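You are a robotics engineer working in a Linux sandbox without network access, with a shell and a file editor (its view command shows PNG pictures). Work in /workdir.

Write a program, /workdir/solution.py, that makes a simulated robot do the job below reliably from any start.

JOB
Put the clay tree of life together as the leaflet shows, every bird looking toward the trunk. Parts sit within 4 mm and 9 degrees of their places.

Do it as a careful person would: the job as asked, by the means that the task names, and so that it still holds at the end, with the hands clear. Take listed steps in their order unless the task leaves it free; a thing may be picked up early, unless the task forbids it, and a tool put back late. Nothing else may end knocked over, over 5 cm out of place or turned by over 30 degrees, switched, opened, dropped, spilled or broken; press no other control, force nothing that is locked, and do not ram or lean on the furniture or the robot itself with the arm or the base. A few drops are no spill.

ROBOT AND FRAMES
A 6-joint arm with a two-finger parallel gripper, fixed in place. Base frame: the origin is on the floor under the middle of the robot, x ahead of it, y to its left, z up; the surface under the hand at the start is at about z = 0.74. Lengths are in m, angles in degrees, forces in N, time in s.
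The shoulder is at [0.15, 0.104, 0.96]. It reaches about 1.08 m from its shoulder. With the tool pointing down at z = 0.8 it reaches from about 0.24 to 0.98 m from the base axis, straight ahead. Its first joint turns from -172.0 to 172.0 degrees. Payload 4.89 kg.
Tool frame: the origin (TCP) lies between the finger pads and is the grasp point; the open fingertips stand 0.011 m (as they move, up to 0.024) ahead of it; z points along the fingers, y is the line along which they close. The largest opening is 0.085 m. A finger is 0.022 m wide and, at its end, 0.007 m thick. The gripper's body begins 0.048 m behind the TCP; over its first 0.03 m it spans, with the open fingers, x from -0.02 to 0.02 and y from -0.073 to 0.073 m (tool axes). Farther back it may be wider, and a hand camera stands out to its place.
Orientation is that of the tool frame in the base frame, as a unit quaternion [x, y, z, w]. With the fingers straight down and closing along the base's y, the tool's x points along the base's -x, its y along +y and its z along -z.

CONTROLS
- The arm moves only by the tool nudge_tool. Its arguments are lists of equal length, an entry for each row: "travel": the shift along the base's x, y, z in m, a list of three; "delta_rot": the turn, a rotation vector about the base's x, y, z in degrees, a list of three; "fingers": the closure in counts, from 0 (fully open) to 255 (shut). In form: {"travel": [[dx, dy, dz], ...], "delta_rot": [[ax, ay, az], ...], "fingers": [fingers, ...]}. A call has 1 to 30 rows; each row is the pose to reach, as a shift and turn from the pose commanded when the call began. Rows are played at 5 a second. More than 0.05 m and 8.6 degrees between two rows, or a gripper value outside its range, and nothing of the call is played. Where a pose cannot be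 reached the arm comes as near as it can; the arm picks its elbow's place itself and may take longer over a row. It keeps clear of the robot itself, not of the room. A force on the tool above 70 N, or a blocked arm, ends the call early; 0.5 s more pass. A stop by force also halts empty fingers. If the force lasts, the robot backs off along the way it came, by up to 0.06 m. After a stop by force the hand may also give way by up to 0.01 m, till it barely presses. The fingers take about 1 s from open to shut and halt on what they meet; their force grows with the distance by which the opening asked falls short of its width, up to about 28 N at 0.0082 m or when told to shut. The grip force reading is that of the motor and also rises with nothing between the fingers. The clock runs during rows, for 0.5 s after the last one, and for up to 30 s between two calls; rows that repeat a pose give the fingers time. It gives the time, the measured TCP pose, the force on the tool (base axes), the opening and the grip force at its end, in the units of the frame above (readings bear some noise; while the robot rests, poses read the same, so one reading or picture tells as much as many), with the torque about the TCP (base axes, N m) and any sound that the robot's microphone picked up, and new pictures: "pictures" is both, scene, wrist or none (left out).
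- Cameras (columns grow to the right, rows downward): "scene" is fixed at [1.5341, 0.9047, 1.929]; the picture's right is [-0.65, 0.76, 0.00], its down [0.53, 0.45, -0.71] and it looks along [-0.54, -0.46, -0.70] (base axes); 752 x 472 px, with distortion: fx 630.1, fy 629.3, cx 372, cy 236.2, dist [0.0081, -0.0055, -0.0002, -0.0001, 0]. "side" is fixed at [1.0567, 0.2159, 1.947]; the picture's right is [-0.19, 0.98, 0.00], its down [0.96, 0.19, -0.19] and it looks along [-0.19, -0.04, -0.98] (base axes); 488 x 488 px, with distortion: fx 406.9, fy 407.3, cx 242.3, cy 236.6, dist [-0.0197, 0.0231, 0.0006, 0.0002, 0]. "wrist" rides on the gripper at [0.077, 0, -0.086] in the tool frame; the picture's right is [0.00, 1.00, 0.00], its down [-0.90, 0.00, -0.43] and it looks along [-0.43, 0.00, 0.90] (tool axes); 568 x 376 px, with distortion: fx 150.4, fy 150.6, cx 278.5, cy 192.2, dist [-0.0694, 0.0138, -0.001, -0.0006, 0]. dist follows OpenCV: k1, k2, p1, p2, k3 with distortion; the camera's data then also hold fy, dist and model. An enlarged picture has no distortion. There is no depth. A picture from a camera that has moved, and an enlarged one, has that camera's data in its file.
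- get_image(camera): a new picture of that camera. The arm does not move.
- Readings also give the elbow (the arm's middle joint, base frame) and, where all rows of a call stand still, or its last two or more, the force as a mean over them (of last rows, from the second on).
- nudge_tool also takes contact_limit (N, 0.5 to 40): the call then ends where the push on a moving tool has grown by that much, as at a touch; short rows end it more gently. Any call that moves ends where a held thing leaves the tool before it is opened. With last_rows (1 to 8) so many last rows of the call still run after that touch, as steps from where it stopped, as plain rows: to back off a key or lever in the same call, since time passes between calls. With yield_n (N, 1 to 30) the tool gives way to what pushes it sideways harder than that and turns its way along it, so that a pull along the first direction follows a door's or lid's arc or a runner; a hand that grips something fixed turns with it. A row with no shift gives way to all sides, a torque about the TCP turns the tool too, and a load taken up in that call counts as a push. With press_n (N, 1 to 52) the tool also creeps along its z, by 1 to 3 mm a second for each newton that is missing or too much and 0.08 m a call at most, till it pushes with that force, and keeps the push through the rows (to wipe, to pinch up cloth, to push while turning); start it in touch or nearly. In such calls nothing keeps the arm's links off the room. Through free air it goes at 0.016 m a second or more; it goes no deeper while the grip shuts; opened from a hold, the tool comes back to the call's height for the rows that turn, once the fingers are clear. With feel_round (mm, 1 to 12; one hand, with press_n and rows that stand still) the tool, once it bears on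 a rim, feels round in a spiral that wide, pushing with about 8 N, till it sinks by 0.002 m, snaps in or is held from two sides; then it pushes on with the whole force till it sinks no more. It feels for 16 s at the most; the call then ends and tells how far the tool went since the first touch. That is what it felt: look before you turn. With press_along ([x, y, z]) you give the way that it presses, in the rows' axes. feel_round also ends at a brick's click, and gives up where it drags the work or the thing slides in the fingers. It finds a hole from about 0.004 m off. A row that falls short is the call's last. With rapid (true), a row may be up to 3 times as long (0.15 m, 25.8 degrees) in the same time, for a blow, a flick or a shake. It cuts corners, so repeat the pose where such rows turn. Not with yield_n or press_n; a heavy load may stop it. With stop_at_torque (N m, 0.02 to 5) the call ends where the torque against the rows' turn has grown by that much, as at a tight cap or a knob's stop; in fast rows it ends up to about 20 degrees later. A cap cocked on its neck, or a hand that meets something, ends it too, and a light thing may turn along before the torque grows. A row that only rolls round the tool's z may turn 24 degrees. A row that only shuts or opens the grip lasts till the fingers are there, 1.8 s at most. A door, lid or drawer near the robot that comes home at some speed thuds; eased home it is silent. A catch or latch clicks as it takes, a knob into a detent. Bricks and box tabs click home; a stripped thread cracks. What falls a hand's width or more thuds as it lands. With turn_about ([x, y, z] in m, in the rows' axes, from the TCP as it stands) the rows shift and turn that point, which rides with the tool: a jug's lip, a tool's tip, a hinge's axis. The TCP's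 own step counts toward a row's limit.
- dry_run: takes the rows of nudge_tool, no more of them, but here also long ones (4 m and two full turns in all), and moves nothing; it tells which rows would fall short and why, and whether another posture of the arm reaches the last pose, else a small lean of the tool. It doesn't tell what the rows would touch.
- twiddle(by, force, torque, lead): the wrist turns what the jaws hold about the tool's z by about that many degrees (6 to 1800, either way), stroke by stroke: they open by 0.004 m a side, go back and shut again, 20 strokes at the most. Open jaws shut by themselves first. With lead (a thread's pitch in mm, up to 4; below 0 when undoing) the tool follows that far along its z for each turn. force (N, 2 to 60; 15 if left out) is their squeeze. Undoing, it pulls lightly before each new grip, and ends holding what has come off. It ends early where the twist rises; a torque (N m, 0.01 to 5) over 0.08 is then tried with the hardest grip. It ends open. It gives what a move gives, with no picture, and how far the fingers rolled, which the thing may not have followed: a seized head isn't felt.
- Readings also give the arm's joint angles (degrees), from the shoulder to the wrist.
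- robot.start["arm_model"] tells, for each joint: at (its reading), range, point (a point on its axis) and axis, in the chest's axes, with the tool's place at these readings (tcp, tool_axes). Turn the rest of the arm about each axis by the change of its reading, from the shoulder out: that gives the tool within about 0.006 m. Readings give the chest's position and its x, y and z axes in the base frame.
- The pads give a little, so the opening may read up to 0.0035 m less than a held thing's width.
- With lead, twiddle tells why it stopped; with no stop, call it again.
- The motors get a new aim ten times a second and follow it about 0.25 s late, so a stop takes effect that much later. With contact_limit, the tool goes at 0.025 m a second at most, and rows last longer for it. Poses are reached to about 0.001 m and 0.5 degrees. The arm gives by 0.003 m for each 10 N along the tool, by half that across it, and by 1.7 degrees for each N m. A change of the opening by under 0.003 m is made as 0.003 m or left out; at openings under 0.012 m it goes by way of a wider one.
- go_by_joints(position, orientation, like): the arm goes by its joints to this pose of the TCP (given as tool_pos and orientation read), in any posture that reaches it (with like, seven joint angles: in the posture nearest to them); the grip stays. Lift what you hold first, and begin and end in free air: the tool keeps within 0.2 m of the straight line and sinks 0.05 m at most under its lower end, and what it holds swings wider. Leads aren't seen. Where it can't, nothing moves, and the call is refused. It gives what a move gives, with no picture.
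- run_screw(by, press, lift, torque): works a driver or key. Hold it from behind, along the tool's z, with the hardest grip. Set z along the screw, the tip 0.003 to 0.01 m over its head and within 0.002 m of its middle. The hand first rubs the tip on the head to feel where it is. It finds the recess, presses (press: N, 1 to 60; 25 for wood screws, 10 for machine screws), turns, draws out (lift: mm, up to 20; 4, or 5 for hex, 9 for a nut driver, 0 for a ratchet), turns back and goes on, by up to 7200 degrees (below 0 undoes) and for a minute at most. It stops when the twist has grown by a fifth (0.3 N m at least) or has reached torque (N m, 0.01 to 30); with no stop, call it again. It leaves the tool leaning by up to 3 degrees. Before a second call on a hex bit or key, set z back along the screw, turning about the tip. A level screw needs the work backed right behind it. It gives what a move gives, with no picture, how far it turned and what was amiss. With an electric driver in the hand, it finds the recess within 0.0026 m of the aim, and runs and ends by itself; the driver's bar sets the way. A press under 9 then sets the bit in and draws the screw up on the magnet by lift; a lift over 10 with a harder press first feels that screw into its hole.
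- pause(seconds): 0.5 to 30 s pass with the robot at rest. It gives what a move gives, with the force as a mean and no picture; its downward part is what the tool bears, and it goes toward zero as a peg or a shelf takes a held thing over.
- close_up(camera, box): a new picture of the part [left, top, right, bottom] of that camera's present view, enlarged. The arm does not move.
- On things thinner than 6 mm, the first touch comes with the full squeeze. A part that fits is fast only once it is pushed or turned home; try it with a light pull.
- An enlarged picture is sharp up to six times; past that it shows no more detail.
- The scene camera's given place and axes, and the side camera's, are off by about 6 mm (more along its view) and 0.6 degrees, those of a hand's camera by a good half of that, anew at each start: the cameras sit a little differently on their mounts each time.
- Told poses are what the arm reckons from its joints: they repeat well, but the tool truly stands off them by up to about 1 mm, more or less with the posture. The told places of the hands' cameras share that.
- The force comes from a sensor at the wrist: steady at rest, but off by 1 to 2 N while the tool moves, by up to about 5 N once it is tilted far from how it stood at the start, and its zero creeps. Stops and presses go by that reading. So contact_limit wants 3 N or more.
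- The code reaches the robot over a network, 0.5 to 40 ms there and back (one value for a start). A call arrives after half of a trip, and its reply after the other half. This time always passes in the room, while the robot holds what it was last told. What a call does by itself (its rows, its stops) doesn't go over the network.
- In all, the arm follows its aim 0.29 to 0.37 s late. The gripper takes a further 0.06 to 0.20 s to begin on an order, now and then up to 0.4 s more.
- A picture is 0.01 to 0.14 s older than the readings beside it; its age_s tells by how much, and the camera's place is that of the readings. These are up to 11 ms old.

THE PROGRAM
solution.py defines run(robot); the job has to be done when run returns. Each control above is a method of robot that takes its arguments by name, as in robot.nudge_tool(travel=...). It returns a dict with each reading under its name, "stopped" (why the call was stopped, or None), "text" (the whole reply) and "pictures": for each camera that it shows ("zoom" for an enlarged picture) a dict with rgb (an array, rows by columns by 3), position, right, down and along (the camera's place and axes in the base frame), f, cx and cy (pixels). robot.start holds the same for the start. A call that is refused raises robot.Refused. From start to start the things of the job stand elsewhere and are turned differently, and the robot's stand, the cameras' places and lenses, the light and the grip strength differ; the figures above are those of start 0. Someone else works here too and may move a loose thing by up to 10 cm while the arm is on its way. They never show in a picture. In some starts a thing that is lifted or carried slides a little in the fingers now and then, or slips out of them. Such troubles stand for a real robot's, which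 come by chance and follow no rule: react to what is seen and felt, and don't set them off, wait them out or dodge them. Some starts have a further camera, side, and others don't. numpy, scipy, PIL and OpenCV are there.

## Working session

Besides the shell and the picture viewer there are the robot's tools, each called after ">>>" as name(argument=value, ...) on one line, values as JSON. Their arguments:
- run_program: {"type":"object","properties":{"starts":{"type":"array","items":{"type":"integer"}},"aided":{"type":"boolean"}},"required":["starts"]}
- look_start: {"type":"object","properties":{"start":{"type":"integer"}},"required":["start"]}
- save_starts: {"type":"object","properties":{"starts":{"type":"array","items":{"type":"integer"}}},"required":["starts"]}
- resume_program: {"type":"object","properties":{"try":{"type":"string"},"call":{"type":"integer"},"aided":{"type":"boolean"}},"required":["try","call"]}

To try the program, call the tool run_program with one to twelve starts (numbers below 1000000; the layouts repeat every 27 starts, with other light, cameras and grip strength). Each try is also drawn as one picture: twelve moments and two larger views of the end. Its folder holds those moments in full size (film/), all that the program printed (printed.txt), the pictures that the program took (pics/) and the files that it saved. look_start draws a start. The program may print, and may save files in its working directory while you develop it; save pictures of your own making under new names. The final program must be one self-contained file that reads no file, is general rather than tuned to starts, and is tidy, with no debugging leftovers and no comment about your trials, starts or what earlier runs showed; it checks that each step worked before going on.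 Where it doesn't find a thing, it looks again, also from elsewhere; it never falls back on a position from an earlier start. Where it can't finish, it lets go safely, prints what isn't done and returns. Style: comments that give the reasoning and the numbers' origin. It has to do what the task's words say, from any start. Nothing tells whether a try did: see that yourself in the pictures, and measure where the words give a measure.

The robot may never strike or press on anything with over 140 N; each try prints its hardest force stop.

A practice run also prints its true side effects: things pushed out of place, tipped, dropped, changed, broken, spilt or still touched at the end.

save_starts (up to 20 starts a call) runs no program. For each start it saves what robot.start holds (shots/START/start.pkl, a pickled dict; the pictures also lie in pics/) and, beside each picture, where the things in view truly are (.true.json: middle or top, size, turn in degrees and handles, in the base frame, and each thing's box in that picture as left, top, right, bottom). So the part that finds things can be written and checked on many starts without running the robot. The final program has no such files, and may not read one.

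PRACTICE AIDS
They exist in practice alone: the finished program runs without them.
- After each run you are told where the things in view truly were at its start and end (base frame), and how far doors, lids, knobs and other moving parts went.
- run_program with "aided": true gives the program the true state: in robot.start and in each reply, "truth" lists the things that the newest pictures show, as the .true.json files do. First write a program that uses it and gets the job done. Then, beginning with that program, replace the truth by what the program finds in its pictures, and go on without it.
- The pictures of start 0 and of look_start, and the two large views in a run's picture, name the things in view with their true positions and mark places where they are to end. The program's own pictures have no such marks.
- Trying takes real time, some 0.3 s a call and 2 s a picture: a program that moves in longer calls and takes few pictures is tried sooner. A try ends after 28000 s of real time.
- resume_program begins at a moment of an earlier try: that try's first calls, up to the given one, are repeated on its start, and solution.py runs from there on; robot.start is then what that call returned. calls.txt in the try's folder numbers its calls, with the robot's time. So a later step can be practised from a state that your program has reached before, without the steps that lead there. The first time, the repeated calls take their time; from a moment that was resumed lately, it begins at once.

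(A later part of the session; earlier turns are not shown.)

```bash
cd /workdir/dev; cat p6_plan.py p7_arm.py hooks.py
```

```text
# ---------------------------------------------------------------------------
# Planning: clearances, routes, viewpoints and grasps
# ---------------------------------------------------------------------------

LIFT = 90 * MM  # clears the tallest loose part (79 mm), wherever it may have been moved to
SNUG = 1.5 * MM  # the least clearance accepted beside the fingers


class Room:
    """Clearances between the robot and the things in a scene."""

    CAP = 22 * MM  # more room than this is all the same

    def __init__(self, scene, shoulder, *skip):
        self.scene, self.shoulder = scene, shoulder
        shapes = scene.shapes(*skip)
        # The leaflet is measured less well than the parts, so a copy 3 mm before it pads it.
        shapes += [(shape, place @ pose((0, -2 * MM, 2 * MM))) for shape, place in scene.screens()]
        self.cloud = np.vstack([apply(place, shape.points) for shape, place in shapes]).astype(np.float32)
        self.cloud = self.cloud[np.argsort(-self.cloud[:, 2])]
        self.depths, self.known = -self.cloud[:, 2], {}

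    def above(self, height):
        return self.cloud[:np.searchsorted(self.depths, np.float32(-height))]

    def around(self, shape, place):
        """The points that come near a shape's box, in the shape's frame."""
        points = self.above(apply(place, shape.centre + CORNERS * (shape.high - shape.centre))[:, 2].min() - self.CAP)
        local = apply(np.float32(inverse(place)), points)
        x, y, z = (abs(local - shape.centre) < shape.high - shape.centre + self.CAP).T
        return local[x & y & z]

    def for_arm(self, posture):
        """The links' clearance. As their model is rough, the last 15 mm count for a third."""
        gaps = [posture.links[3:, :, 2].min() - 0.045 - self.scene.level]
        for (start, end), radius in zip(posture.links, posture.RADII):
            points = self.above(min(start[2], end[2]) - radius - self.CAP - 10 * MM) - start
            share = np.clip(points @ (end - start) / np.sum((end - start) ** 2), 0, 1)
            gaps.append(np.sqrt(((points - share[:, None] * (end - start)) ** 2).sum(1).min(initial=1)) - radius)
        return max(min(gaps) - 10 * MM, min(gaps) / 3)

    def at(self, tool, opening, held=None):
        """The least clearance at a pose; below 0 if the arm cannot take it. `held` is the
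        shape in the hand and its pose in the tool frame."""
        posture = Posture(tool, self.shoulder)
        if not posture.valid:
            return -1
        hand = hand_shape(round(opening / MM))
        corners = apply(tool, hand.corners)
        gap = min((corners[:, 2] - self.scene.ground(corners, -1.5 * MM)).min() + MM, self.CAP)
        if gap > 0:
            gap = min(gap, hand.gap(self.around(hand, tool)))
        if gap > 0:
            gap = min(gap, self.for_arm(posture))
        if gap > 0 and held:
            shape, points = held[0], self.around(held[0], tool @ held[1])
            outside = np.maximum(np.maximum(shape.low - points, points - shape.high), 0)
            gap = min(gap, np.linalg.norm(outside, axis=1).min(initial=1))
        return gap

    def along(self, tool, opening, way):
        """The least clearance between a pose and the end of a shift from it."""
        key = np.round(np.r_[tool[:3].ravel(), opening, way] * 2000).astype(int).tobytes()
            gap = self.CAP
            for share in (0, 1, 0.1, 0.22, 0.38, 0.56, 0.77):
                if gap >= SNUG:
                    gap = min(gap, self.at(shifted(tool, way * share), opening))
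            self.known[key] = gap

    def lowest(self, tool, opening, held=None):
        """The height over the board of the lowest point of the hand and its load."""
        heights = [apply(tool, hand_shape(round(opening / MM)).corners)[:, 2].min()]
        heights += [apply(tool @ held[1], held[0].points[::5])[:, 2].min()] if held else []
        return min(heights) - self.scene.level

    def route(self, start, goal, opening, held):
        """Closely spaced poses from start to goal, or None. The joints move evenly, which
        keeps them in range, while the shoulder lifts the arm as far as is needed."""
        first, last = (Posture(tool, self.shoulder).angles for tool in (start, goal))
        ends = [0.7 * self.at(tool, opening, held) - 0.5 * MM for tool in (start, goal)]
        floor = min([self.lowest(tool, opening, held) for tool in (start, goal)] + [LIFT]) - 6 * MM
        share = np.linspace(0, 1, 121)[:, None]
        for rise in (0, 2, 5, 9, 14, 20, 28, 38, 50):
            angles = first + (last - first) * share ** 2 * (3 - 2 * share)
            angles[:, 1:2] -= rise * np.sin(np.pi * share)
            path = [tool_at(a, self.shoulder) for a in angles]
            gone = np.cumsum([0] + [np.dot(apart(a, b), (1, 2 * MM)) for a, b in zip(path, path[1:])])
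            # Near its ends a route may be as tight as they are.
            need = np.minimum(np.minimum(ends[0] + 0.15 * gone, ends[1] + 0.15 * (gone[-1] - gone)), 20 * MM)
            checks = np.unique(gone // (15 * MM), return_index=True)[1][1:]
            if all(self.lowest(path[i], opening, held) > floor and self.at(path[i], opening, held) > max(need[i], 0)
                   for i in checks[np.argsort(checks % 7)]):
                return path[:-1] + [goal]
        return None

    def viewpoints(self, point, distance, azimuth, zenith, camera, opening):
        """Tool poses from which the point is in sight, nearest to a wanted direction first.
        The point is put 18 degrees off the tool's axis: there the fingers do not hide it."""
        options = [(abs(turned) / 45 + abs(lean - zenith) / 15 + 2 * abs(scale - 1), turned, lean, scale)
                   for turned in range(-165, 181, 15) for lean in range(5, 61, 5) for scale in (1, 1.2, 1.45)]
        for _, turned, lean, scale in sorted(options):
            frame = rotation(Z * (azimuth + turned + 180))
            axes, toward_eye = frame @ rotation(Y * (18 - lean)) @ DOWN, frame @ rotation(Y * -lean) @ Z
            tool = pose(point + toward_eye * distance * scale - axes @ camera, axes)
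            if self.lowest(tool, opening) > LIFT and self.at(tool, opening) > 15 * MM:
                yield tool


class Grasp:
    """A pose of the tool in a part's frame. The tool is turned by `azimuth` about the part's
    axis and pitched about its own y; a pitch above 0 raises the camera's side."""

    def __init__(self, shape, hold, azimuth, pitch, depth, aside, cost):
        height, _, width, _, _, self.manner = hold
        axes = rotation(Z * azimuth) @ rotation(Y * pitch) @ DOWN
        self.shape, self.width, self.azimuth, self.pitch, self.cost = shape, width * MM, azimuth, pitch, cost
        self.tool = pose(Z * height * MM - axes @ (aside * MM, 0, tip_length(self.width) - depth * MM), axes)
        # On the tree the camera has to look down on the joint, not along the bough.
        self.for_tree = self.manner == FIRM and -15 <= pitch <= 40

    @property
    def overlap(self):
        """How far the fingers reach along the part, from its nearest point to their tips."""
        return tip_length(self.width) - apply(inverse(self.tool), self.shape.points)[:, 2].min()

    def holds_at(self, width):
        """Whether the fingers, shut to this width, may have the part as planned."""
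        return 0.7 * self.width - MM < width < self.opening - 6 * MM

    def opening(self):
        """The opening that passes the part with 4.5 mm to spare on each side; None if the
        hand would meet the part anywhere but at the hold."""
        points = apply(inverse(self.tool), self.shape.points)
        if self.manner != SWIVEL:
            shut = hand_shape(round(self.width / MM) + 3)
            return self.width + 9 * MM if shut.gap(points) > 0.5 * MM else None
        x, y = abs(points[:, :2].T)
        passed = (points[:, 2] < tip_length(self.width)) & (x < 30 * MM) & (y < self.width / 2 + 16 * MM)
        return max(2 * y[passed].max(), self.width) + 9 * MM


@functools.lru_cache(None)
def grasps(kind, sideways=False):
    """All grasps of a kind, the best first: along its axis, or across it to shift a part that
    lies, and in the middle of the pads. A corner of the pads keeps a pitched hand off the ground."""
    found = []
    for hold in kind.holds:
        _, depth, _, directions, cost, manner = hold
        azimuths = sorted({(side * d + back) % 360 for d in directions for side in (1, -1) for back in (0, 180)})
        leans = range(-70, 71, 10)
        pitches = [(0, lean) for lean in leans]
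        if sideways:
            pitches = [(side, lean) for side in (90, -90) for lean in leans if manner != SWIVEL]
        for azimuth, (side, lean) in itertools.product(azimuths, pitches):
            pads = [(depth, 0, 0)]
            if sideways or abs(lean) > 15:
                pads += [(4, 0, 0.4), (4, 4, 0.6), (4, -4, 0.6), (3, 7.5, 1), (3, -7.5, 1)]
            found += [Grasp(kind.shape, hold, azimuth, side + lean, deep, aside, cost + abs(lean) / 30 + extra)
                      for deep, aside, extra in pads]
    return sorted(found, key=lambda grasp: grasp.cost)


class Move:
    """How a thing gets to a goal pose: the grasp, and the way out of its present place."""

    def __init__(self, cost, thing, grasp, way, goal):
        self.cost, self.thing, self.grasp, self.way, self.goal = cost, thing, grasp, way, goal


def crowding(gap):
    """The cost of a clearance; none from 4 mm on."""
    return np.inf if gap < SNUG else max(4 - gap / MM, 0) * 0.6


class Planner:
    """Plans moves of one thing."""

    def __init__(self, scene, shoulder, thing):
        self.scene, self.shoulder, self.thing = scene, shoulder, thing
        self.with_it, self.without = Room(scene, shoulder), Room(scene, shoulder, thing)

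    def access(self, grasp):
        """(cost, way) of getting at the thing: from straight above or, if something hangs
        over it, along the fingers."""
        if self.thing is self.scene.held:
            return 0, Z * LIFT
        tool = self.thing.place @ grasp.tool
        if not Posture(tool, self.shoulder).valid or grasp.opening is None:
            return np.inf, None
        shut = self.without.at(tool, grasp.width)
        ways = [(0, Z * (LIFT + self.scene.level - self.scene.ground(self.thing.centre, 10 * MM)))]
        if shut < SNUG:
            return np.inf, None
        if angle(tool[:3, 2], -Z) > 15:
            ways.append((2, 0.11 * unit(Z * 0.2 - tool[:3, 2])))
        for extra, way in ways:
            gap = min(shut, self.with_it.along(tool, grasp.opening, way))
            held = (self.thing.shape, inverse(grasp.tool))
            if gap >= SNUG and self.without.at(shifted(tool, way), grasp.width, held) > SNUG:
                return extra + crowding(gap), way
        return np.inf, None

    def best(self, options, goals, rise=lambda grasp: LIFT, limit=np.inf):
        """The cheapest move, or None. `goals` gives the (cost, pose) pairs open to a grasp."""
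        best = None
        for grasp in options:
            if grasp.cost >= limit:
                break
            cost, way = self.access(grasp)
            if way is None:
                continue
            roll = Posture(self.thing.place @ grasp.tool, self.shoulder).angles[5]
            cost += grasp.cost + abs(roll) / 900
            for extra, goal in goals(grasp):
                tool = goal @ grasp.tool
                total = cost + extra + abs(Posture(tool, self.shoulder).angles[5] - roll) / 900
                if total < limit:
                    gap = self.without.along(tool, grasp.opening, Z * rise(grasp))
                    total += crowding(min(gap, self.without.at(tool, grasp.width)) if gap >= SNUG else gap)
                if total < limit:
                    best, limit = Move(total, self.thing, grasp, way, goal), total - 0.05
        return best

    def onto_tree(self, slot):
        """A move straight into the slot. The goal is given as a pose on the tree as it stands."""
        kind, seat = self.thing.kind, slot.seat()
        outward = (seat - self.scene.foot.place)[:3, 3] * (slot.lever > 0)

        def goals(grasp):
            first = 0 if kind.symmetry else -grasp.azimuth  # a round part goes on with the fingers beside the bough
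            places = [seat @ turn(Z, first + back) for back in range(0, 360, kind.symmetry or 180)]
            # From the trunk's side the camera sees less of the joint.
            return [(0.3 * ((place @ grasp.tool)[:2, 0] @ outward[:2] < 0), place) for place in places]

        return self.best([g for g in grasps(kind) if g.for_tree], goals, lambda grasp: hover_height(kind, grasp), 3.5)

    def free_spots(self, radius, count):
        """Places on the board with room all round, in easy reach and not under the boughs to come."""
        points = apply(self.scene.board, np.insert(pixel_grid((-0.38, -0.12), (0.39, 0.13), 0.02).reshape(-1, 2), 2, 0, 1))
        free = self.footprints.query(points[:, :2])[0]
        x, y, _ = abs(apply(inverse(self.scene.foot.place), points).T)
        beside_tree = np.hypot(np.maximum(x - 0.15, 0), y)
        reach = np.linalg.norm((points - self.shoulder)[:, :2], axis=1)
        merit = (np.minimum(free - radius, 0.05) + np.minimum(beside_tree, 0.13) / 2 - np.maximum(reach - 0.72, 0) / 3
                 - np.linalg.norm(points - self.thing.centre, axis=1) / 50)
        spots = []
        for i in np.argsort(-merit):
            if free[i] > radius + 12 * MM and beside_tree[i] > 0.065 and len(spots) < count:
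                spots += [points[i]] * all(np.linalg.norm(points[i] - other) > 0.07 for other in spots)
        return spots

    def footprints(self):
        return cKDTree(self.without.cloud[::3, :2])

    def places(self, attitude):
        """(cost, pose) pairs for the thing in this attitude at the free spots, turned every way.
        A bough is too long for a free circle, so there its whole outline is tried."""
        shape, found = self.thing.shape, []
        points = apply(attitude, shape.points)
        middle = np.r_[apply(attitude, shape.centre)[:2], points[:, 2].min()]
        radius = np.linalg.norm((points - middle)[:, :2], axis=1).max()
        long = radius > 0.1
        for rank, spot in enumerate(self.free_spots(0.02, 8) if long else self.free_spots(round(radius, 3), 4)):
            for yaw in range(0, 360, 15 if long else 45):
                place = pose(spot) @ turn(Z, yaw) @ shifted(attitude, -middle)
                if not long or self.footprints.query(apply(place, shape.points[::7])[:, :2])[0].min() > 12 * MM:
                    found.append((rank / 10, place))
        return found

    def onto_board(self):
        """A move that stands the thing upright at a free spot, to be taken anew from there."""
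        goals = functools.lru_cache(None)(lambda azimuth: self.places(turn(Z, -azimuth)))
        return self.best(grasps(self.thing.kind), lambda grasp: goals(grasp.azimuth))

    def out_of_hand(self, move):
        """A move that ends a broken-off one at a free spot."""
        return self.best([move.grasp], lambda grasp: self.places(pose(axes=move.goal[:3, :3])))

    def turned_over_board(self):
        """A move that lays a lying thing down again where, and turned so that, it can be stood up."""
        thing = self.thing
        for _, goal in self.places(pose(axes=thing.place[:3, :3]))[:16]:
            move = self.best(grasps(thing.kind, True), lambda grasp: [(0, goal)])
            if move:
                there = Thing(thing.kind, goal)
                if Planner(self.scene.later([thing], [there]), self.shoulder, there).onto_board():
                    return move
        return None

    def grasp_cost(self, limit):
        """The cost of the cheapest way to take hold of the thing, up to a limit."""
        for grasp in grasps(self.thing.kind):
            if grasp.cost < limit:
                limit = min(limit, grasp.cost + self.access(grasp)[0])
        return limit


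def hover_height(kind, grasp):
    """How far over its seat a part waits: above its neighbours (45 mm), and so high that
    the fingers are clear of it when they come back there."""
    return max(52 * MM, kind.shape.high[2] - apply(grasp.tool, Z * tip_length(grasp.width))[2] + 14 * MM)


# ---------------------------------------------------------------------------
# Driving the arm
# ---------------------------------------------------------------------------

class Mishap(Exception):
    """A step went wrong in a way that a new look and a new try may mend."""


class Arm:
    ROW_TURN = 7  # degrees; a row may turn 8.6
    LEG = 17  # rows to a leg, so that no call turns the tool by more than 120 degrees

    def __init__(self, robot):
        self.robot, start = robot, robot.start
        self.note(start)
        self.aim, self.closure = self.tool, 0
        self.shoulder = np.add(start['chest position'], start['arm_model']['point'][0])
        self.lens = start['pictures'].get('wrist') or robot.get_image(camera='wrist')['pictures']['wrist']
        self.mount = inverse(self.tool) @ View(self.lens).told
        self.correction = np.eye(4)  # the error of the camera's mount
        self.grey = np.full(3, 160, np.float32)

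    def note(self, reply):
        self.tool = pose(reply['tool_pos'], Rotation.from_quat(reply['orientation']).as_matrix())
        self.width, self.force = reply['width'], np.array(reply['contact_force'])

    def play(self, poses, **options):
        """Sends one call, and returns why it stopped early or None. Rows count from the pose
        last commanded, which is not told: `aim` tracks it, drawn gently toward the readings."""
        steps = [(p[:3, 3] - self.aim[:3, 3], rotation_vector(p[:3, :3] @ self.aim[:3, :3].T)) for p in poses]
        reply = self.robot.nudge_tool(travel=[shift.tolist() for shift, _ in steps],
                                      delta_rot=[turned.tolist() for _, turned in steps],
                                      fingers=[self.closure] * len(poses), **options)
        self.note(reply)
        self.aim = self.tool if reply['stopped'] else between(poses[-1], self.tool, 0.3)
        return reply['stopped']

    def follow(self, path, pace=0.04):
        """Moves through free air, `pace` metres to a row, easing in and out and settling at the end."""
        path = [self.aim] + list(path)
        gone = np.cumsum([0] + [max(d / pace, a / self.ROW_TURN, 1e-6) for d, a in map(apart, path, path[1:])])
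        legs = np.linspace(0, gone[-1], int(gone[-1] // self.LEG) + 2)
        for start, end in zip(legs, legs[1:]):
            count = int(np.ceil(end - start)) + 2
            speeds = np.minimum(np.minimum(np.arange(1, count + 1), np.arange(count, 0, -1)), 3)
            marks = np.interp(start + (end - start) * np.cumsum(speeds) / speeds.sum(), gone, range(len(path)))
            below = np.minimum(marks.astype(int), len(path) - 2)
            rows = [between(path[i], path[i + 1], mark - i) for i, mark in zip(below, marks)]
            stopped = self.play(rows + rows[-1:] * (2 if end == legs[-1] else 0))
            if stopped:
                raise Mishap(f'a move was stopped: {stopped}')

    def feel(self, goal, step, limit):
        """Goes straight to a pose in short rows; returns why it stopped, as at a touch of `limit` N."""
        start = self.aim
        count = int(np.ceil(apart(start, goal)[0] / step + 0.01))
        rows = [between(start, goal, (i + 1) / count) for i in range(count)] + [goal]
        for first in range(0, len(rows), 30):
            stopped = self.play(rows[first:first + 30], contact_limit=limit)
            if stopped:
                return stopped
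        return None

    def home_in(self, goal):
        """Gets to a pose within 0.4 mm sideways if it can. The joints stick over steps under
        about 1 mm, so a miss is mended by going up and coming anew."""
        self.follow([goal], 0.015)
        for _ in range(3):
            if np.linalg.norm((self.tool - goal)[:2, 3]) > 0.4 * MM:
                self.follow([shifted(goal, Z * 6 * MM), goal], 0.005)

    def prepare_fingers(self, opening):
        """Sets the opening that the fingers take during the next move; 0 is the hardest grip."""
        self.closure = int(np.interp(opening / MM, WIDTHS, CLOSURES))

    def move_fingers(self, opening):
        self.prepare_fingers(opening)
        self.play([self.aim] * 2)

    def look(self, points, load=None):
        """An enlarged picture from the hand's camera that takes in these points."""
        lens, size = self.lens, np.array(self.lens['rgb'].shape[1::-1])
        local = apply(inverse(self.tool @ self.mount @ self.correction), points)
        local = np.c_[np.clip(local[:, :2] / np.maximum(local[:, 2:], 0.02), -1.3, 1.3), np.ones(len(local))]
        matrix = np.array([[lens['f'], 0, lens['cx']], [0, lens['fy'], lens['cy']], [0, 0, 1]])
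        pixels = cv2.projectPoints(local, np.zeros(3), np.zeros(3), matrix, np.array(lens['dist'], float))[0][:, 0]
        middle = np.clip((pixels.max(0) + pixels.min(0)) / 2, 20, size - 20)
        half = np.maximum(np.ptp(pixels, axis=0), size / 6) / 2  # past six times it shows no more
        box = np.r_[np.maximum(middle - half, 0), np.minimum(middle + half, size)]
        reply = self.robot.close_up(camera='wrist', box=[int(round(edge)) for edge in box])
        view = View(reply['pictures']['zoom'])
        self.note(reply)
        # The camera's told place strays from the tool's by up to 1 mm. As the tool is
        # steered by its own readings, the camera is placed by these too.
        view.hand, view.told = self.tool, self.tool @ self.mount
        view.camera, view.grey = view.told @ self.correction, self.grey
        view.screens = [(hand_shape(round(self.width / MM)), view.hand)]
        view.screens += [(load[0], view.hand @ load[1])] if load else []
        return view


# ======================= development hooks (not in the final file) =======================
import pickle, time, traceback
LOG=dict(views=[],events=[]); JOB=[None]
def _f(v,k=1000,n=1): return '('+','.join(f'{x*k:.{n}f}' for x in np.ravel(v))+')'
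def _rel(a,b):
    d=inverse(a)@b; return _f(d[:3,3])+_f(rotation_vector(d),1)
def say(*a):
    with open('log.txt','a') as f: _print(f'[{_T[0]:4.0f}]',*a,file=f)
_T=[0]; TAG=['']; SLOT=[None]; _print=print
_note=Arm.note
def note(self,reply):
    _note(self,reply); _T[0]=reply.get('t',0); self.reply=reply
    txt=reply.get('text','')
    for w in ('heard',):
        if w in txt: say('   TEXT',[l for l in txt.splitlines() if w in l]); break
Arm.note=note
_look=Arm.look
def look(self,points,load=None):
    v=_look(self,points,load); v.n=len(LOG['views']); J=JOB[0]; S=J.scene
    th=S.things+([S.held] if S.held else [])
    LOG['views'].append(dict(rgb=cv2.imencode('.png',v.rgb)[1],f=v.f,centre=v.centre,told=v.told,camera=v.camera,hand=v.hand,grey=v.grey.copy(),width=self.width,t=_T[0],tag=TAG[0],force=self.force,tool=self.tool,slot=SLOT[0] and J.steps.index(SLOT[0]),slots=[th.index(x.thing) if x.thing in th else None for x in J.steps],
        things=[(t.kind.name,t.place,t.slot is not None) for t in th],board=S.board.copy(),leaflet=S.leaflet,held=S.held and (S.held.kind.name,J.grip,-1)))
    return v
Arm.look=look
_feel=Arm.feel
def feel(self,goal,step,limit):
    a=self.tool; r=_feel(self,goal,step,limit)
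    if r or step<0.002: say(f'   feel from {_f((a-goal)[:3,3])} to {_f((self.tool-goal)[:3,3])} F{_f(self.force,1)}',(r or '')[:60])
    return r
Arm.feel=feel
_mf=Arm.move_fingers
def mf(self,o):
    _mf(self,o)
    if o==0: say(f'   shut {self.width*1000:.1f} F{_f(self.force,1)}')
Arm.move_fingers=mf
_fit=fit
FITS=[]
def fit(shape,place,views,*a,**k):
    r=_fit(shape,place,views,*a,**k); FITS.append((r,place,shape)); del FITS[:-80]; return r
def _ag(f): return f'{f.agreement:.2f}/{f.count}'
def wrapm(cls,name,before=None,after=None):
    orig=getattr(cls,name)
    def w(self,*a,**k):
        c=before(self,*a,**k) if before else None
        try: r=orig(self,*a,**k)
        except Exception as e:
            if after: after(self,c,e,*a,**k)
            raise
        if after: after(self,c,r,*a,**k)
        return r
    setattr(cls,name,w)
def _things(J): return '; '.join(f'{t.kind.name}{_f(t.centre,1,3)}{t.tilt:.0f}{"?"*bool(t.doubtful)}' for t in J.scene.loose() if t.doubtful)+' MISSING '+str([k.name for k in J.scene.missing()])
def _nv(): return f'v{len(LOG["views"])-1}'
wrapm(Job,'calibrate_on_foot',None,lambda J,c,r:say('calib',_nv(),r,'corr',_rel(np.eye(4),J.arm.correction),'foot',_f(J.scene.foot.place[:3,3],1,4),round(heading(J.scene.foot.place[:3,0]),1),[_ag(f[0]) for f in FITS[-5:]]))
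wrapm(Job,'survey',None,lambda J,c,r,v:say('survey',_nv(),_things(J)))
wrapm(Job,'follow_tree',None,lambda J,c,r,v:say('follow_tree',_nv(),_f(J.scene.foot.place[:3,3],1,4),round(heading(J.scene.foot.place[:3,0]),1)))
wrapm(Job,'inspect',lambda J,t:t.place,lambda J,c,r,t:say('inspect',_nv(),t.kind.name,_rel(c,t.place),f'tilt {t.tilt:.0f}',r or ''))
wrapm(Job,'take',lambda J,m:say(f'TAKE {m.thing.kind.name} at {_f(m.thing.centre,1,3)} tilt {m.thing.tilt:.0f} cost {m.cost:.1f} az {m.grasp.azimuth} pitch {m.grasp.pitch} w {m.grasp.width*1000:.0f} manner {m.grasp.manner} way {m.way[2]*1000:.0f} to {_f(m.goal[:3,3],1,3)}'))
_judge=Scene.judge; MER=[]
def judge(self,*a,**k):
    r=_judge(self,*a,**k); MER.append(round(float(r[0]),2)); del MER[:-8]; return r
Scene.judge=judge
wrapm(Job,'confirm',lambda J,t:(MER.clear(),t.place)[1],lambda J,c,r,t:say('   confirm',_nv(),_rel(c,t.place),sorted(MER)[::-1][:2],r or ''))
wrapm(Job,'close_on',None,lambda J,c,r,m:say('   near',_nv(),_ag(FITS[-1][0]),_rel(FITS[-1][1],FITS[-1][0].place)))
wrapm(Job,'look_at_load',lambda J,*a:J.grip,lambda J,c,r,*a:say('   load',_nv(),_rel(c,J.grip),' '.join(_ag(f[0]) for f in FITS[-3:]),f'w {J.arm.width*1000:.1f}'))
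def _tw(J,s):
    return f'twist {wrap(2*(heading(s.thing.place[:3,0])-heading(J.scene.foot.place[:3,0])))/2:.1f}'
QUIET=[False]
wrapm(Job,'refit',lambda J,s,v:(s.thing.place,SLOT[0] and SLOT[0].seat()),lambda J,c,r,s,v:QUIET[0] or say('   refit',s.kind.name,_nv(),_ag(FITS[-1][0]),*(('seat moved',_rel(c[1],SLOT[0].seat())) if SLOT[0] and SLOT[0].parent is s else ('moved',_rel(c[0],s.thing.place),'off',s.parent and _rel(s.seat(),s.thing.place))),_tw(J,s)))
wrapm(Job,'is_on',None,lambda J,c,r,s,g:say('   is_on',_nv(),r,f'gap {g*1000:.1f}',_ag(FITS[-2][0]),_ag(FITS[-1][0])))
wrapm(Job,'mount',lambda J,m,s:SLOT.__setitem__(0,s),lambda J,c,r,m,s:SLOT.__setitem__(0,None))
AUD=[]
_adm=Slot.admits
def adm(self,place):
    r=_adm(self,place)
    if QUIET[0]:
        off=inverse(self.seat())@place; AUD.append(f'{self.kind.name[:9]} {_ag(FITS[-1][0])} {np.linalg.norm(off[:3,3])*1000:.1f}mm {angle(off[:3,2],Z):.1f}d'+('' if r else ' BAD'))
    return r
Slot.admits=adm
wrapm(Job,'audit',lambda J:(QUIET.__setitem__(0,True),AUD.clear()),lambda J,c,r:(QUIET.__setitem__(0,False),say('AUDIT',_nv(),r,'; '.join(AUD),[_tw(J,s) for s in J.steps if s.thing and 'bough' in s.kind.name])))
def print(*a,**k):
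    if not str(a[0]).startswith('Placed'): _print(*a,**k)
    say('>>',*a)
_init=Job.__init__
def init(self,robot):
    _init(self,robot); JOB[0]=self
Job.__init__=init
_run=run
def run(robot):
    try: _run(robot)
    except Exception: print(traceback.format_exc())
    finally:
        J=JOB[0]; LOG['things']=[(t.kind.name,t.place,t.slot is not None) for t in J.scene.things]
        pickle.dump(LOG,open('views.pkl','wb')); say('cpu',time.process_time())
```

```bash
cd /workdir/dev; cat p1_geom.py p2_shapes.py p4_body.py
```

```text
import copy
import functools
import itertools

import cv2
import numpy as np
from scipy.spatial import cKDTree
from scipy.spatial.transform import Rotation

MM = 0.001
X, Y, Z = np.eye(3)


# ---------------------------------------------------------------------------
# Poses: 4x4 matrices, in metres and degrees
# ---------------------------------------------------------------------------

def unit(v):
    return v / np.maximum(np.linalg.norm(v, axis=-1, keepdims=True), 1e-12)


def pose(place=(0, 0, 0), axes=np.eye(3)):
    out = np.eye(4)
    out[:3, :3], out[:3, 3] = axes, place
    return out


def rotation(vector):
    """The matrix of a rotation vector given in degrees."""
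    return cv2.Rodrigues(np.radians(np.asarray(vector, float)))[0]


def turn(axis, degrees):
    return pose(axes=rotation(np.asarray(axis) * degrees))


def rotation_vector(matrix):
    return Rotation.from_matrix(matrix[:3, :3]).as_rotvec(degrees=True)


def inverse(t):
    return pose(-t[:3, :3].T @ t[:3, 3], t[:3, :3].T)


def apply(t, points):
    return np.asarray(points) @ t[:3, :3].T + t[:3, 3]


def shifted(t, by):
    return pose(t[:3, 3] + by, t[:3, :3])


def between(a, b, share):
    """The pose that share of the way from a to b."""
    turned = rotation(rotation_vector(b[:3, :3] @ a[:3, :3].T) * share)
    return pose(a[:3, 3] + (b[:3, 3] - a[:3, 3]) * share, turned @ a[:3, :3])


def angle(a, b):
    return np.degrees(np.arccos(np.clip(np.dot(unit(a), unit(b)), -1, 1)))


def apart(a, b):
    """Distance and angle between two poses."""
    cosine = (np.sum(a[:3, :3] * b[:3, :3]) - 1) / 2
    return np.linalg.norm(a[:3, 3] - b[:3, 3]), np.degrees(np.arccos(np.clip(cosine, -1, 1)))


def heading(v):
    return np.degrees(np.arctan2(v[1], v[0]))


def wrap(degrees):
    return (degrees + 180) % 360 - 180


def swing(a, b):
    """The smallest rotation (vector, degrees) that takes direction a to b."""
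    return unit(np.cross(a, b)) * angle(a, b)


# ---------------------------------------------------------------------------
# Shapes: unions of simple convex solids, which rays can be cast at
# ---------------------------------------------------------------------------
# A solid is (form, colour, middle, half axes as columns, taper), given in mm.
# In its own unit coordinates u, a ball is |u| <= 1; a rod (round) and a block
# (square) span |u_z| <= 1 and have the half widths 1 + taper * u_z.

BALL, ROD, BLOCK = range(3)
CORNERS = np.array(list(itertools.product((-1, 1), repeat=3)))


def ball(colour, middle, radii, pitch=0, yaw=0):
    axes = rotation(Z * yaw) @ rotation(Y * pitch) * radii
    return [(BALL, colour, np.array(middle, float), axes, (0, 0))]


def rod(colour, start, end, r0, r1):
    start, end = np.array(start, float), np.array(end, float)
    along = unit(end - start)
    across = unit(np.cross(along, X if abs(along[1]) > 0.9 else Y))
    r = (r0 + r1) / 2
    axes = np.c_[across * r, np.cross(along, across) * r, (end - start) / 2]
    return [(ROD, colour, (start + end) / 2, axes, ((r1 - r) / r,) * 2)]


def lathe(colour, profile, x=0):
    """Upright rods through the (radius, height) points of a profile."""
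    return [solid for (r0, z0), (r1, z1) in zip(profile, profile[1:]) if z1 > z0
            for solid in rod(colour, (x, 0, z0), (x, 0, z1), r0, r1)]


def drum(colour, r, height, bevel):
    return lathe(colour, [(r - bevel, 0), (r, bevel), (r, height - bevel), (r - bevel, height)])


def band(colour, r, z0, z1):
    return lathe(colour, [(r, z0), (r, z1)])


def block(colour, low, high, narrowing=0):
    low, high = np.array(low, float), np.array(high, float)
    half = (high - low) / 2 - np.array([1, 1, 0]) * narrowing / 2
    return [(BLOCK, colour, (low + high) / 2, np.diag(half), tuple(-narrowing / 2 / half[:2]))]


def tenon(colour, x, z, length, width, height, bevel=1):
    a, b, shoulder = length / 2, width / 2, z + height - 2 * bevel
    return (block(colour, (x - a, -b, z - 1), (x + a, b, shoulder))
            + block(colour, (x - a, -b, shoulder), (x + a, b, z + height), bevel))


def skin(form, middle, axes, taper, spacing):
    """Points on a solid's surface, about `spacing` apart."""
    steps = [np.linspace(-1, 1, 2 * int(h / spacing) + 3) for h in np.linalg.norm(axes, axis=0)]
    u = np.stack(np.meshgrid(*steps), -1).reshape(-1, 3)
    u = u[abs(u).max(1) > 0.999]
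    if form == BALL:
        u = unit(u)
    elif form == ROD:
        u[:, :2] = unit(u[:, :2]) * abs(u[:, :2]).max(1, keepdims=True)
    u[:, :2] *= 1 + taper * u[:, 2:]
    return u @ axes.T + middle


class Shape:
    def __init__(self, solids):
        form, colour, middle, axes, taper = zip(*solids)
        self.form = np.array(form)
        self.colour = np.array([COLOUR_NAMES.index(c) for c in colour] + [-1])
        self.middle, self.axes = np.array(middle) * MM, np.array(axes) * MM
        self.taper = np.array(taper, float)
        self.to_unit = np.linalg.inv(self.axes)
        half = np.linalg.norm(self.axes, axis=1)
        wide = half[:, :2] * (1 + abs(self.taper))
        self.reach = np.choose(self.form, [half.max(1), np.hypot(wide[:, 0], half[:, 2]),
                                           np.hypot(np.hypot(*wide.T), half[:, 2])])
        spacing = min(max(2 * MM, half.max() / 25), 8 * MM)
        self.skins = [skin(*solid, spacing) for solid in zip(self.form, self.middle, self.axes, self.taper)]
        points = np.vstack(self.skins)
        self.points = points[np.unique(np.round(points / spacing), axis=0, return_index=True)[1]]
        self.low, self.high = points.min(0), points.max(0)
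        self.centre = (self.low + self.high) / 2
        self.radius = np.linalg.norm(points - self.centre, axis=1).max()
        self.corners = (CORNERS @ self.axes.transpose(0, 2, 1) + self.middle[:, None]).reshape(-1, 3)

    def gap(self, points):
        """The least distance from points (in the shape's frame) to a shape made of blocks."""
        half = np.linalg.norm(self.axes, axis=1)
        directions = (self.axes / half[:, None]).transpose(1, 0, 2).reshape(3, -1)
        along = points @ directions - np.einsum('qi,qij->qj', self.middle, self.axes / half[:, None]).ravel()
        outside = np.maximum(abs(along) - half.ravel(), 0) ** 2
        return np.sqrt((outside[:, 0::3] + outside[:, 1::3] + outside[:, 2::3]).min(initial=1))

    def cast(self, place, origin, rays):
        """Depth (inf for a miss) and colour (-1) at which unit rays meet the shape at `place`."""
        rays = rays @ place[:3, :3]
        offset = apply(inverse(place), origin) - self.middle
        # Only pairs of a ray and a solid whose bounding ball it meets are worked out.
        ray, solid = np.nonzero((offset ** 2).sum(1) - (rays @ offset.T) ** 2 < self.reach ** 2)
        ox, oy, oz = np.einsum('qij,qj->qi', self.to_unit, offset)[solid].T
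        dx, dy, dz = np.einsum('nij,nj->ni', self.to_unit[solid], rays[ray]).T + 1e-9
        form, (kx, ky) = self.form[solid], self.taper[solid].T
        near = np.minimum((-1 - oz) / dz, (1 - oz) / dz)
        far = np.maximum((-1 - oz) / dz, (1 - oz) / dz)
        square = np.where(form == BALL, 1, -kx ** 2)
        a = dx ** 2 + dy ** 2 + square * dz ** 2
        b = ox * dx + oy * dy + (square * oz - kx) * dz
        c = ox ** 2 + oy ** 2 + (square * oz - 2 * kx) * oz - 1
        disc = b * b - a * c
        root = np.sqrt(np.maximum(disc, 0))
        enter, leave = (-b - root) / a, (-b + root) / a
        # A ray steeper than a cone's side stays inside it on the wide end.
        enter = np.where((a < 0) & (kx * dz < 0), -np.inf, enter)
        leave = np.where((a < 0) & (kx * dz > 0), np.inf, np.where(disc < 0, -np.inf, leave))
        flat = form == BLOCK
        enter[flat], leave[flat] = -np.inf, np.inf
        for o, d, k in ((ox, dx, kx), (-ox, -dx, kx), (oy, dy, ky), (-oy, -dy, ky)):
            rate = (d - k * dz)[flat]
            t = (1 + k * oz - o)[flat] / rate
            enter[flat] = np.maximum(enter[flat], np.where(rate < 0, t, -np.inf))
            leave[flat] = np.minimum(leave[flat], np.where(rate > 0, t, np.inf))
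        near, far = np.maximum(near, enter), np.minimum(far, leave)
        hits = np.nonzero((near < far) & (near > 0))[0]
        hits = hits[np.argsort(-near[hits])]  # the nearest hit of a ray is written last
        depth, first = np.full(len(rays), np.inf), np.full(len(rays), -1)
        depth[ray[hits]], first[ray[hits]] = near[hits], solid[hits]
        return depth, self.colour[first]


# ---------------------------------------------------------------------------
# The kit. Sizes (mm) were measured on enlarged pictures from several sides.
# A part's origin is the middle of its underside; x is the long way of its
# socket and tenon, which for a bird is the way it looks.
# ---------------------------------------------------------------------------

def circle(radius, count):
    """(x, y, degrees) of evenly spaced places."""
    return [(radius * np.cos(np.radians(a)), radius * np.sin(np.radians(a)), a)
            for a in np.arange(count) * 360 / count]


def foot_solids():
    solids = lathe('clay', [(70, 0), (70, 22), (17.4, 42)]) + tenon('clay', 0, 42, 18, 12, 17)
    for x, y, a in circle(49.2, 12):
        solids += ball('stem', (x, y, 30), (11.7, 5.7, 2.5), yaw=a)
    return solids


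def trunk_solids(colour, height):
    solids = drum(colour, 17, height, 0.9) + tenon('clay', 0, height, 18, 12, 17)
    solids += band('white', 17.15, 5, 8) + band('white', 17.15, height - 8, height - 5)
    for x, y, a in circle(16.5, 8):
        solids += ball('yellow', (x, y, height / 2), (1.2, 2.7, 2.7), yaw=a)
    return solids


def bough_solids(stations):
    solids = drum('bough', 18, 30, 0.9) + band('yellow', 18.15, 12, 18) + tenon('clay', 0, 30, 18, 12, 17)
    arm = [(16, 15), (34, 10.1), (stations[-1] - 17.5, 10.1), (stations[-1], 14)]
    for side in (-1, 1):
        for (x0, z0), (x1, z1) in zip(arm, arm[1:]):
            solids += rod('bough', (side * x0, 0, z0), (side * x1, 0, z1), 6.4, 6.4)
        for number, x in enumerate(stations):
            solids += lathe('white', [(6, 12), (11.7, 20.5), (12, 24)], side * x)
            solids += (tenon('steel', side * x, 24, 8, 4, 12) if number < 2
                       else lathe('steel', [(3, 24), (3, 34), (2, 36)], side * x))
            for y in (-6, 6):
                solids += ball('leaf', (side * (x - 20), y, 11), (9.2, 1.8, 4), pitch=-side * 25)
    return solids


def bird_solids(colour, wing):
    return (drum('stem', 9, 15, 1) + ball(colour, (0, 0, 23), (13.8, 8.45, 8.95))
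            + ball(colour, (10.5, 0, 34), (5.95,) * 3) + rod('orange', (15, 0, 34), (21.6, 0, 34), 2.2, 0.2)
            + ball(colour, (-14, 0, 28.8), (10.1, 4.45, 2.3), pitch=44)
            + ball(wing, (-2, -7.4, 24), (8.45, 1.75, 4.5), pitch=20)
            + ball(wing, (-2, 7.4, 24), (8.45, 1.75, 4.5), pitch=20))


def flower_solids(colour):
    solids = drum('stem', 9, 15, 1) + ball('yellow', (0, 0, 29), (7, 5.5, 7))
    for x, z, _ in circle(10.7, 8):
        solids += ball(colour, (x, 0, 29 + z), (5.6, 4.15, 5.6))
    return solids


def cup_solids():
    # The holes for the candle and for the pin are drawn as dark spots.
    return (drum('teal', 14, 30, 0.7) + band('white', 14.15, 20, 24)
            + band('hole', 7.4, 29, 30.03) + band('hole', 3.4, -0.03, 1))


def sun_solids():
    solids = drum('yellow', 16, 21.7, 1) + rod('yellow', (0, -4, 44), (0, 4, 44), 23, 23)
    for side in (-1, 1):
        solids += rod('yellow', (0, 4 * side, 44), (0, 7.1 * side, 44), 23, 19.7)
    for x, z, a in circle(1, 12):
        if not 210 < a < 330:
            solids += rod('orange', (23 * x, 0, 44 + 23 * z), (32 * x, 0, 44 + 32 * z), 4, 1)
    return solids


def candle_solids():
    return lathe('wax', [(7, 0), (7, 60), (2.8, 66.2)])


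class Kind:
    """A sort of part: how many the kit has, after what spin (degrees; 0 if it is round) it
    looks the same again, the colours and size (mm) of the spots that give it away, and
    the holds that it offers."""

    def __init__(self, name, solids, count, symmetry, keys, spot, holds):
        self.name, self.shape, self.count, self.symmetry = name, Shape(solids), count, symmetry
        self.keys, self.spot, self.holds = [COLOUR_NAMES.index(key) for key in keys], spot * MM, holds


# A hold: the height (mm) at which the pads meet the part, how far their tips reach past
# that, the part's width there, the directions of closing (degrees off the part's y, either
# way), a cost, and how the part behaves. It stays put in a FIRM hold, which may be used on
# the tree, and in a PINCH between two points; it turns toward the pads in a SWIVEL.
FIRM, PINCH, SWIVEL = range(3)
ANY = range(0, 91, 15)
STEM_HOLDS = [(11, 5, 18, [0], 0, FIRM), (11, 5, 18, [15], 0.3, SWIVEL),
              (11, 5, 18, [30], 0.8, SWIVEL), (11, 5, 18, [42], 1.4, SWIVEL), (7, 5, 18, [75, 90], 0, PINCH)]
BIRD_HOLDS = STEM_HOLDS + [(34, 12, 43, [90], 0.8, PINCH)]
FLOWER_HOLDS = STEM_HOLDS + [(29, 7, 32, [90], 0.6, PINCH), (29, 7, 11, [0], 1, PINCH)]
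SUN_HOLDS = [(44, 12, 14.2, [0], 0, FIRM), (13, 6, 32, [0, 15], 0.3, FIRM), (11, 5, 32, [60, 75, 90], 0.5, PINCH),
             (44, 12, 14.2, [15, 30], 1, SWIVEL), (44, 12, 14.2, [42], 1.6, SWIVEL), (44, 8, 64, [90], 1.5, PINCH)]
BOUGH_HOLDS = [(39, 5, 12, [0], 0, FIRM), (39, 5, 18, [90], 0.4, FIRM), (20, 8, 36, [0, 15, 30, 45], 0.5, FIRM)]


def trunk_holds(height):
    return [(height - 14, 10, 34, ANY, 0, FIRM), (height + 9, 5, 12, [0], 0.3, FIRM),
            (height + 9, 5, 18, [90], 0.5, FIRM)]


# Large things come first, so that they claim their pixels before the small ones are sought.
KINDS = {kind.name: kind for kind in (
    Kind('foot', foot_solids(), 1, 30, ['clay'], 35, []),
    Kind('long bough', bough_solids((48, 92, 135)), 1, 180, ['bough'], 12, BOUGH_HOLDS),
    Kind('short bough', bough_solids((46, 90)), 1, 180, ['bough'], 12, BOUGH_HOLDS),
    Kind('short trunk', trunk_solids('red', 45), 1, 180, ['red'], 12, trunk_holds(45)),
    Kind('tall trunk', trunk_solids('purple', 62), 1, 180, ['purple'], 12, trunk_holds(62)),
    Kind('sun', sun_solids(), 1, 180, ['yellow'], 12, SUN_HOLDS),
    Kind('cup', cup_solids(), 2, 0, ['teal'], 9, [(18, 8, 28, ANY, 0, FIRM)]),
    Kind('blue bird', bird_solids('blue', 'yellow'), 2, 360, ['blue'], 6, BIRD_HOLDS),
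    Kind('pink flower', flower_solids('pink'), 2, 180, ['pink'], 6, FLOWER_HOLDS),
    Kind('candle', candle_solids(), 2, 0, ['wax'], 6, [(50, 8, 14, ANY, 0, FIRM), (36, 8, 14, ANY, 0.5, FIRM)]),
    Kind('orange flower', flower_solids('orange'), 2, 180, ['orange', 'stem'], 5, FLOWER_HOLDS),
    Kind('white bird', bird_solids('white', 'teal'), 2, 360, ['teal', 'stem', 'white'], 4, BIRD_HOLDS),
)}

# The board's origin is the middle of its top, with y toward the leaflet. It carries two
# wooden pegs for the boughs and two wooden holders for the candles.
BOARD_HALF, BOARD_THICKNESS = np.array([420, 165]) * MM, 12 * MM
BOARD = Shape(block('board', (-420, -165, -0.3), (420, 165, 0)))
BOARD_RIM = Shape([solid for side in (-1, 1) for solid in
                   block('board', (-428, 165 * side - 8, -1), (428, 165 * side + 8, 0))
                   + block('board', (420 * side - 8, -173, -1), (420 * side + 8, 173, 0))])
FITTINGS = [(Shape(tenon('wood', 0, 0, 18, 12, 17)), pose((x, 0.123, 0))) for x in (-0.255, 0.225)]
FITTINGS += [(Shape(drum('wood', 13, 12, 0.8)), pose((x, -0.085, 0))) for x in (-0.045, 0.045)]
HAND_ROOM = Shape(ball('board', (0, 0, 0), (45, 45, 20)))  # what the fingers need round a part
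# The leaflet's origin is the middle of its lower edge; it leans back at 60 degrees.
LEAFLET = Shape([(BLOCK, 'white', rotation(X * 60) @ (0, 151, 0), rotation(X * 60) * (210.5, 151, 0.5), (0, 0))])


class Slot:
    """A place on the tree: `x` and `z` (mm) on the part below, over a joint `depth` deep."""

    def __init__(self, kind, parent, x, z, depth):
        self.kind, self.parent, self.depth, self.thing = KINDS[kind], parent, depth * MM, None
        # A part on the +x side is turned round, so that every bird looks toward the trunk.
        self.offset = pose((x * MM, 0, z * MM)) @ turn(Z, 180 * (x > 0))
        self.lever = abs(x) * MM + (parent.lever if parent else 0)  # the distance from the trunk

    def seat(self):
        """The pose that its part is to have: on the real part below, if that is there yet."""
        below = self.parent.thing.place if self.parent.thing else self.parent.seat()
        return below @ self.offset

    def admits(self, place):
        """Whether a pose is that of the seat, with a margin inside the job's 4 mm and 9 degrees."""
        off, symmetry = inverse(self.seat()) @ place, self.kind.symmetry
        spin = abs(wrap(heading(off[:3, 0]) * 360 / symmetry)) * symmetry / 360 if symmetry else 0
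        return np.linalg.norm(off[:3, 3]) < 3.5 * MM and np.hypot(angle(off[:3, 2], Z), spin) < 8

    def rests_on(self, other):
        return self is other or (self.parent is not None and self.parent.rests_on(other))


def leaflet_steps(root):
    """The slots in the order of the leaflet's steps 2 to 10; step 1 is the foot."""
    def pair(kind, parent, x):
        return [Slot(kind, parent, side * x, 24, 12) for side in (-1, 1)]

    short_trunk = Slot('short trunk', root, 0, 42, 17)
    long_bough = Slot('long bough', short_trunk, 0, 45, 17)
    cups = pair('cup', long_bough, 135)
    tall_trunk = Slot('tall trunk', long_bough, 0, 30, 17)
    short_bough = Slot('short bough', tall_trunk, 0, 62, 17)
    return ([short_trunk, long_bough] + pair('pink flower', long_bough, 48) + pair('blue bird', long_bough, 92)
            + cups + [tall_trunk, short_bough] + pair('orange flower', short_bough, 46)
            + pair('white bird', short_bough, 90) + [Slot('sun', short_bough, 0, 30, 17)]
            + [Slot('candle', cup, 0, 15, 15) for cup in cups])


# ---------------------------------------------------------------------------
# The robot's own body
# ---------------------------------------------------------------------------

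DOWN = np.diag([-1.0, 1, -1])  # fingers down, the camera on the robot's side
PAD_WIDTH, PAD_LENGTH = 22 * MM, 37.5 * MM
# Widths (mm) that the fingers reach at some closures (counts).
CLOSURES, WIDTHS = (255, 215, 170, 130, 100, 0), (0, 13.1, 28.5, 41.7, 52.0, 85.1)


def knuckle(opening):
    """Where (y, z in mm) a finger hangs on its 57.5 mm link, which swings as the hand shuts."""
    y = opening / MM / 2 + 7.5
    return np.array([y, np.sqrt(57.5 ** 2 - (y - 13.2) ** 2) - 77.5])


def tip_length(opening):
    """How far the fingertips stand ahead of the TCP."""
    return (knuckle(opening)[1] + 44.5) * MM


def bar(start, end, width, thickness):
    """A link of the hand between two (y, z) points."""
    start, end = np.r_[0, start], np.r_[0, end]
    along = unit(end - start)
    axes = np.c_[X * width, np.cross(along, X) * thickness, end - start + along * thickness * 0.8] / 2
    return [(BLOCK, 'black', (start + end) / 2, axes, (0, 0))]


@functools.lru_cache(None)
def hand_shape(millimetres):
    """The gripper at an opening, in the tool frame. The two pads come first."""
    joint = knuckle(millimetres * MM)
    swung = np.arctan2(37, 44) - np.arctan2(joint[0] - 13.2, joint[1] + 77.5)
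    pivot = np.array([30.6, -83.5])
    crank = pivot + 31.8 * np.array([np.cos(swung - 0.13), np.sin(swung - 0.13)])
    heel = joint + (18, -6.5)
    links = [(joint + (-4, 9.6), joint + (-4, 41.7), 22, 7), (joint + (2.5, 2), joint + (2.5, 35), 14, 7.5),
             (joint, heel, 28, 13), (heel, joint + (3, 13), 14, 9), ((13.2, -77.5), joint, 35, 13),
             (crank, heel, 28, 14), (pivot, crank, 27, 14), ((33, -84), (9, -56), 30, 18)]
    solids = [solid for start, end, width, thickness in links for side in ((1, 1), (-1, 1))
              for solid in bar(np.multiply(start, side), np.multiply(end, side), width, thickness)]
    solids += block('black', (-24, -40, -100), (24, 40, -78)) + block('black', (-38, -38, -150), (38, 38, -99))
    # A box on one side of the body; on the other the camera and its bracket.
    solids += block('black', (-54, -17, -127), (-31, 17, -85))
    solids += [(BLOCK, 'black', np.array([82.0, 0, -102]), rotation(Y * -25.5) * 12.5, (0, 0))]
    solids += [(BLOCK, 'black', np.array([54.0, 0, -116]), rotation(Y * -23) * (20, 8, 6), (0, 0))]
    return Shape(solids)


class Posture:
    """The arm's joint angles and links for a tool pose, with the elbow up. The lengths are
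    those of the arm model: 0.425 and 0.392 m for the long links, then 0.134 m sideways,
    0.1 m on, and 0.242 m along the tool."""

    RADII = np.array([0.055, 0.06, 0.039, 0.044, 0.044, 0.042])  # of the links, as seen in pictures

    def __init__(self, tool, shoulder):
        z = tool[:3, 2]
        wrist = tool[:3, 3] - 0.242 * z - shoulder
        pan = np.arctan2(wrist[1], wrist[0]) - np.arcsin(0.134 / max(np.hypot(*wrist[:2]), 0.135))
        ahead, side = np.array([np.cos(pan), np.sin(pan), 0]), np.array([-np.sin(pan), np.cos(pan), 0])
        pitch = np.arctan2(z @ ahead, -z[2])
        on, across = ahead * np.cos(pitch) + Z * np.sin(pitch), np.arcsin(np.clip(z @ side, -1, 1))
        end = wrist - 0.134 * side - 0.1 * on
        bend = np.arccos(np.clip((end @ end - 0.425 ** 2 - 0.392 ** 2) / (2 * 0.425 * 0.392), -1, 1))
        lift = np.arctan2(end @ ahead, end[2]) - np.arctan2(0.392 * np.sin(bend), 0.425 + 0.392 * np.cos(bend))
        roll = np.arctan2(tool[:3, 1] @ on, -tool[:3, 0] @ on)
        self.angles = np.degrees([pan, lift, bend, pitch, across, roll])
        # This keeps it off the joints' stops, the stretched elbow and the wrist's singular line.
        self.valid = np.all(abs(self.angles - (0, 10, 82, 0, 0, 0)) < (160, 85, 63, 80, 66, 169))
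        elbow = 0.425 * (ahead * np.sin(lift) + Z * np.cos(lift))
        self.links = shoulder + np.array([
            (0.138 * side, elbow + 0.138 * side), (elbow + 0.02 * side, elbow + 0.15 * side),
            (elbow + 0.007 * side, end + 0.007 * side), (end - 0.02 * side, end + 0.134 * side),
            (wrist - 0.125 * on, wrist), (wrist - 0.025 * z, wrist + 0.09 * z)])


def tool_at(angles, shoulder):
    """The tool pose for a Posture's angles."""
    pan, lift, bend, pitch, across, roll = angles
    wrist = turn(Z, pan) @ turn(Y, lift) @ pose((0, 0.134, 0.425)) @ turn(Y, bend) @ pose((0, 0, 0.392))
    wrist = wrist @ turn(Y, -lift - bend - pitch) @ pose((0.1, 0, 0)) @ turn(X, across)
    return shifted(wrist @ pose((0, 0, -0.242), DOWN) @ turn(Z, roll), shoulder)
```

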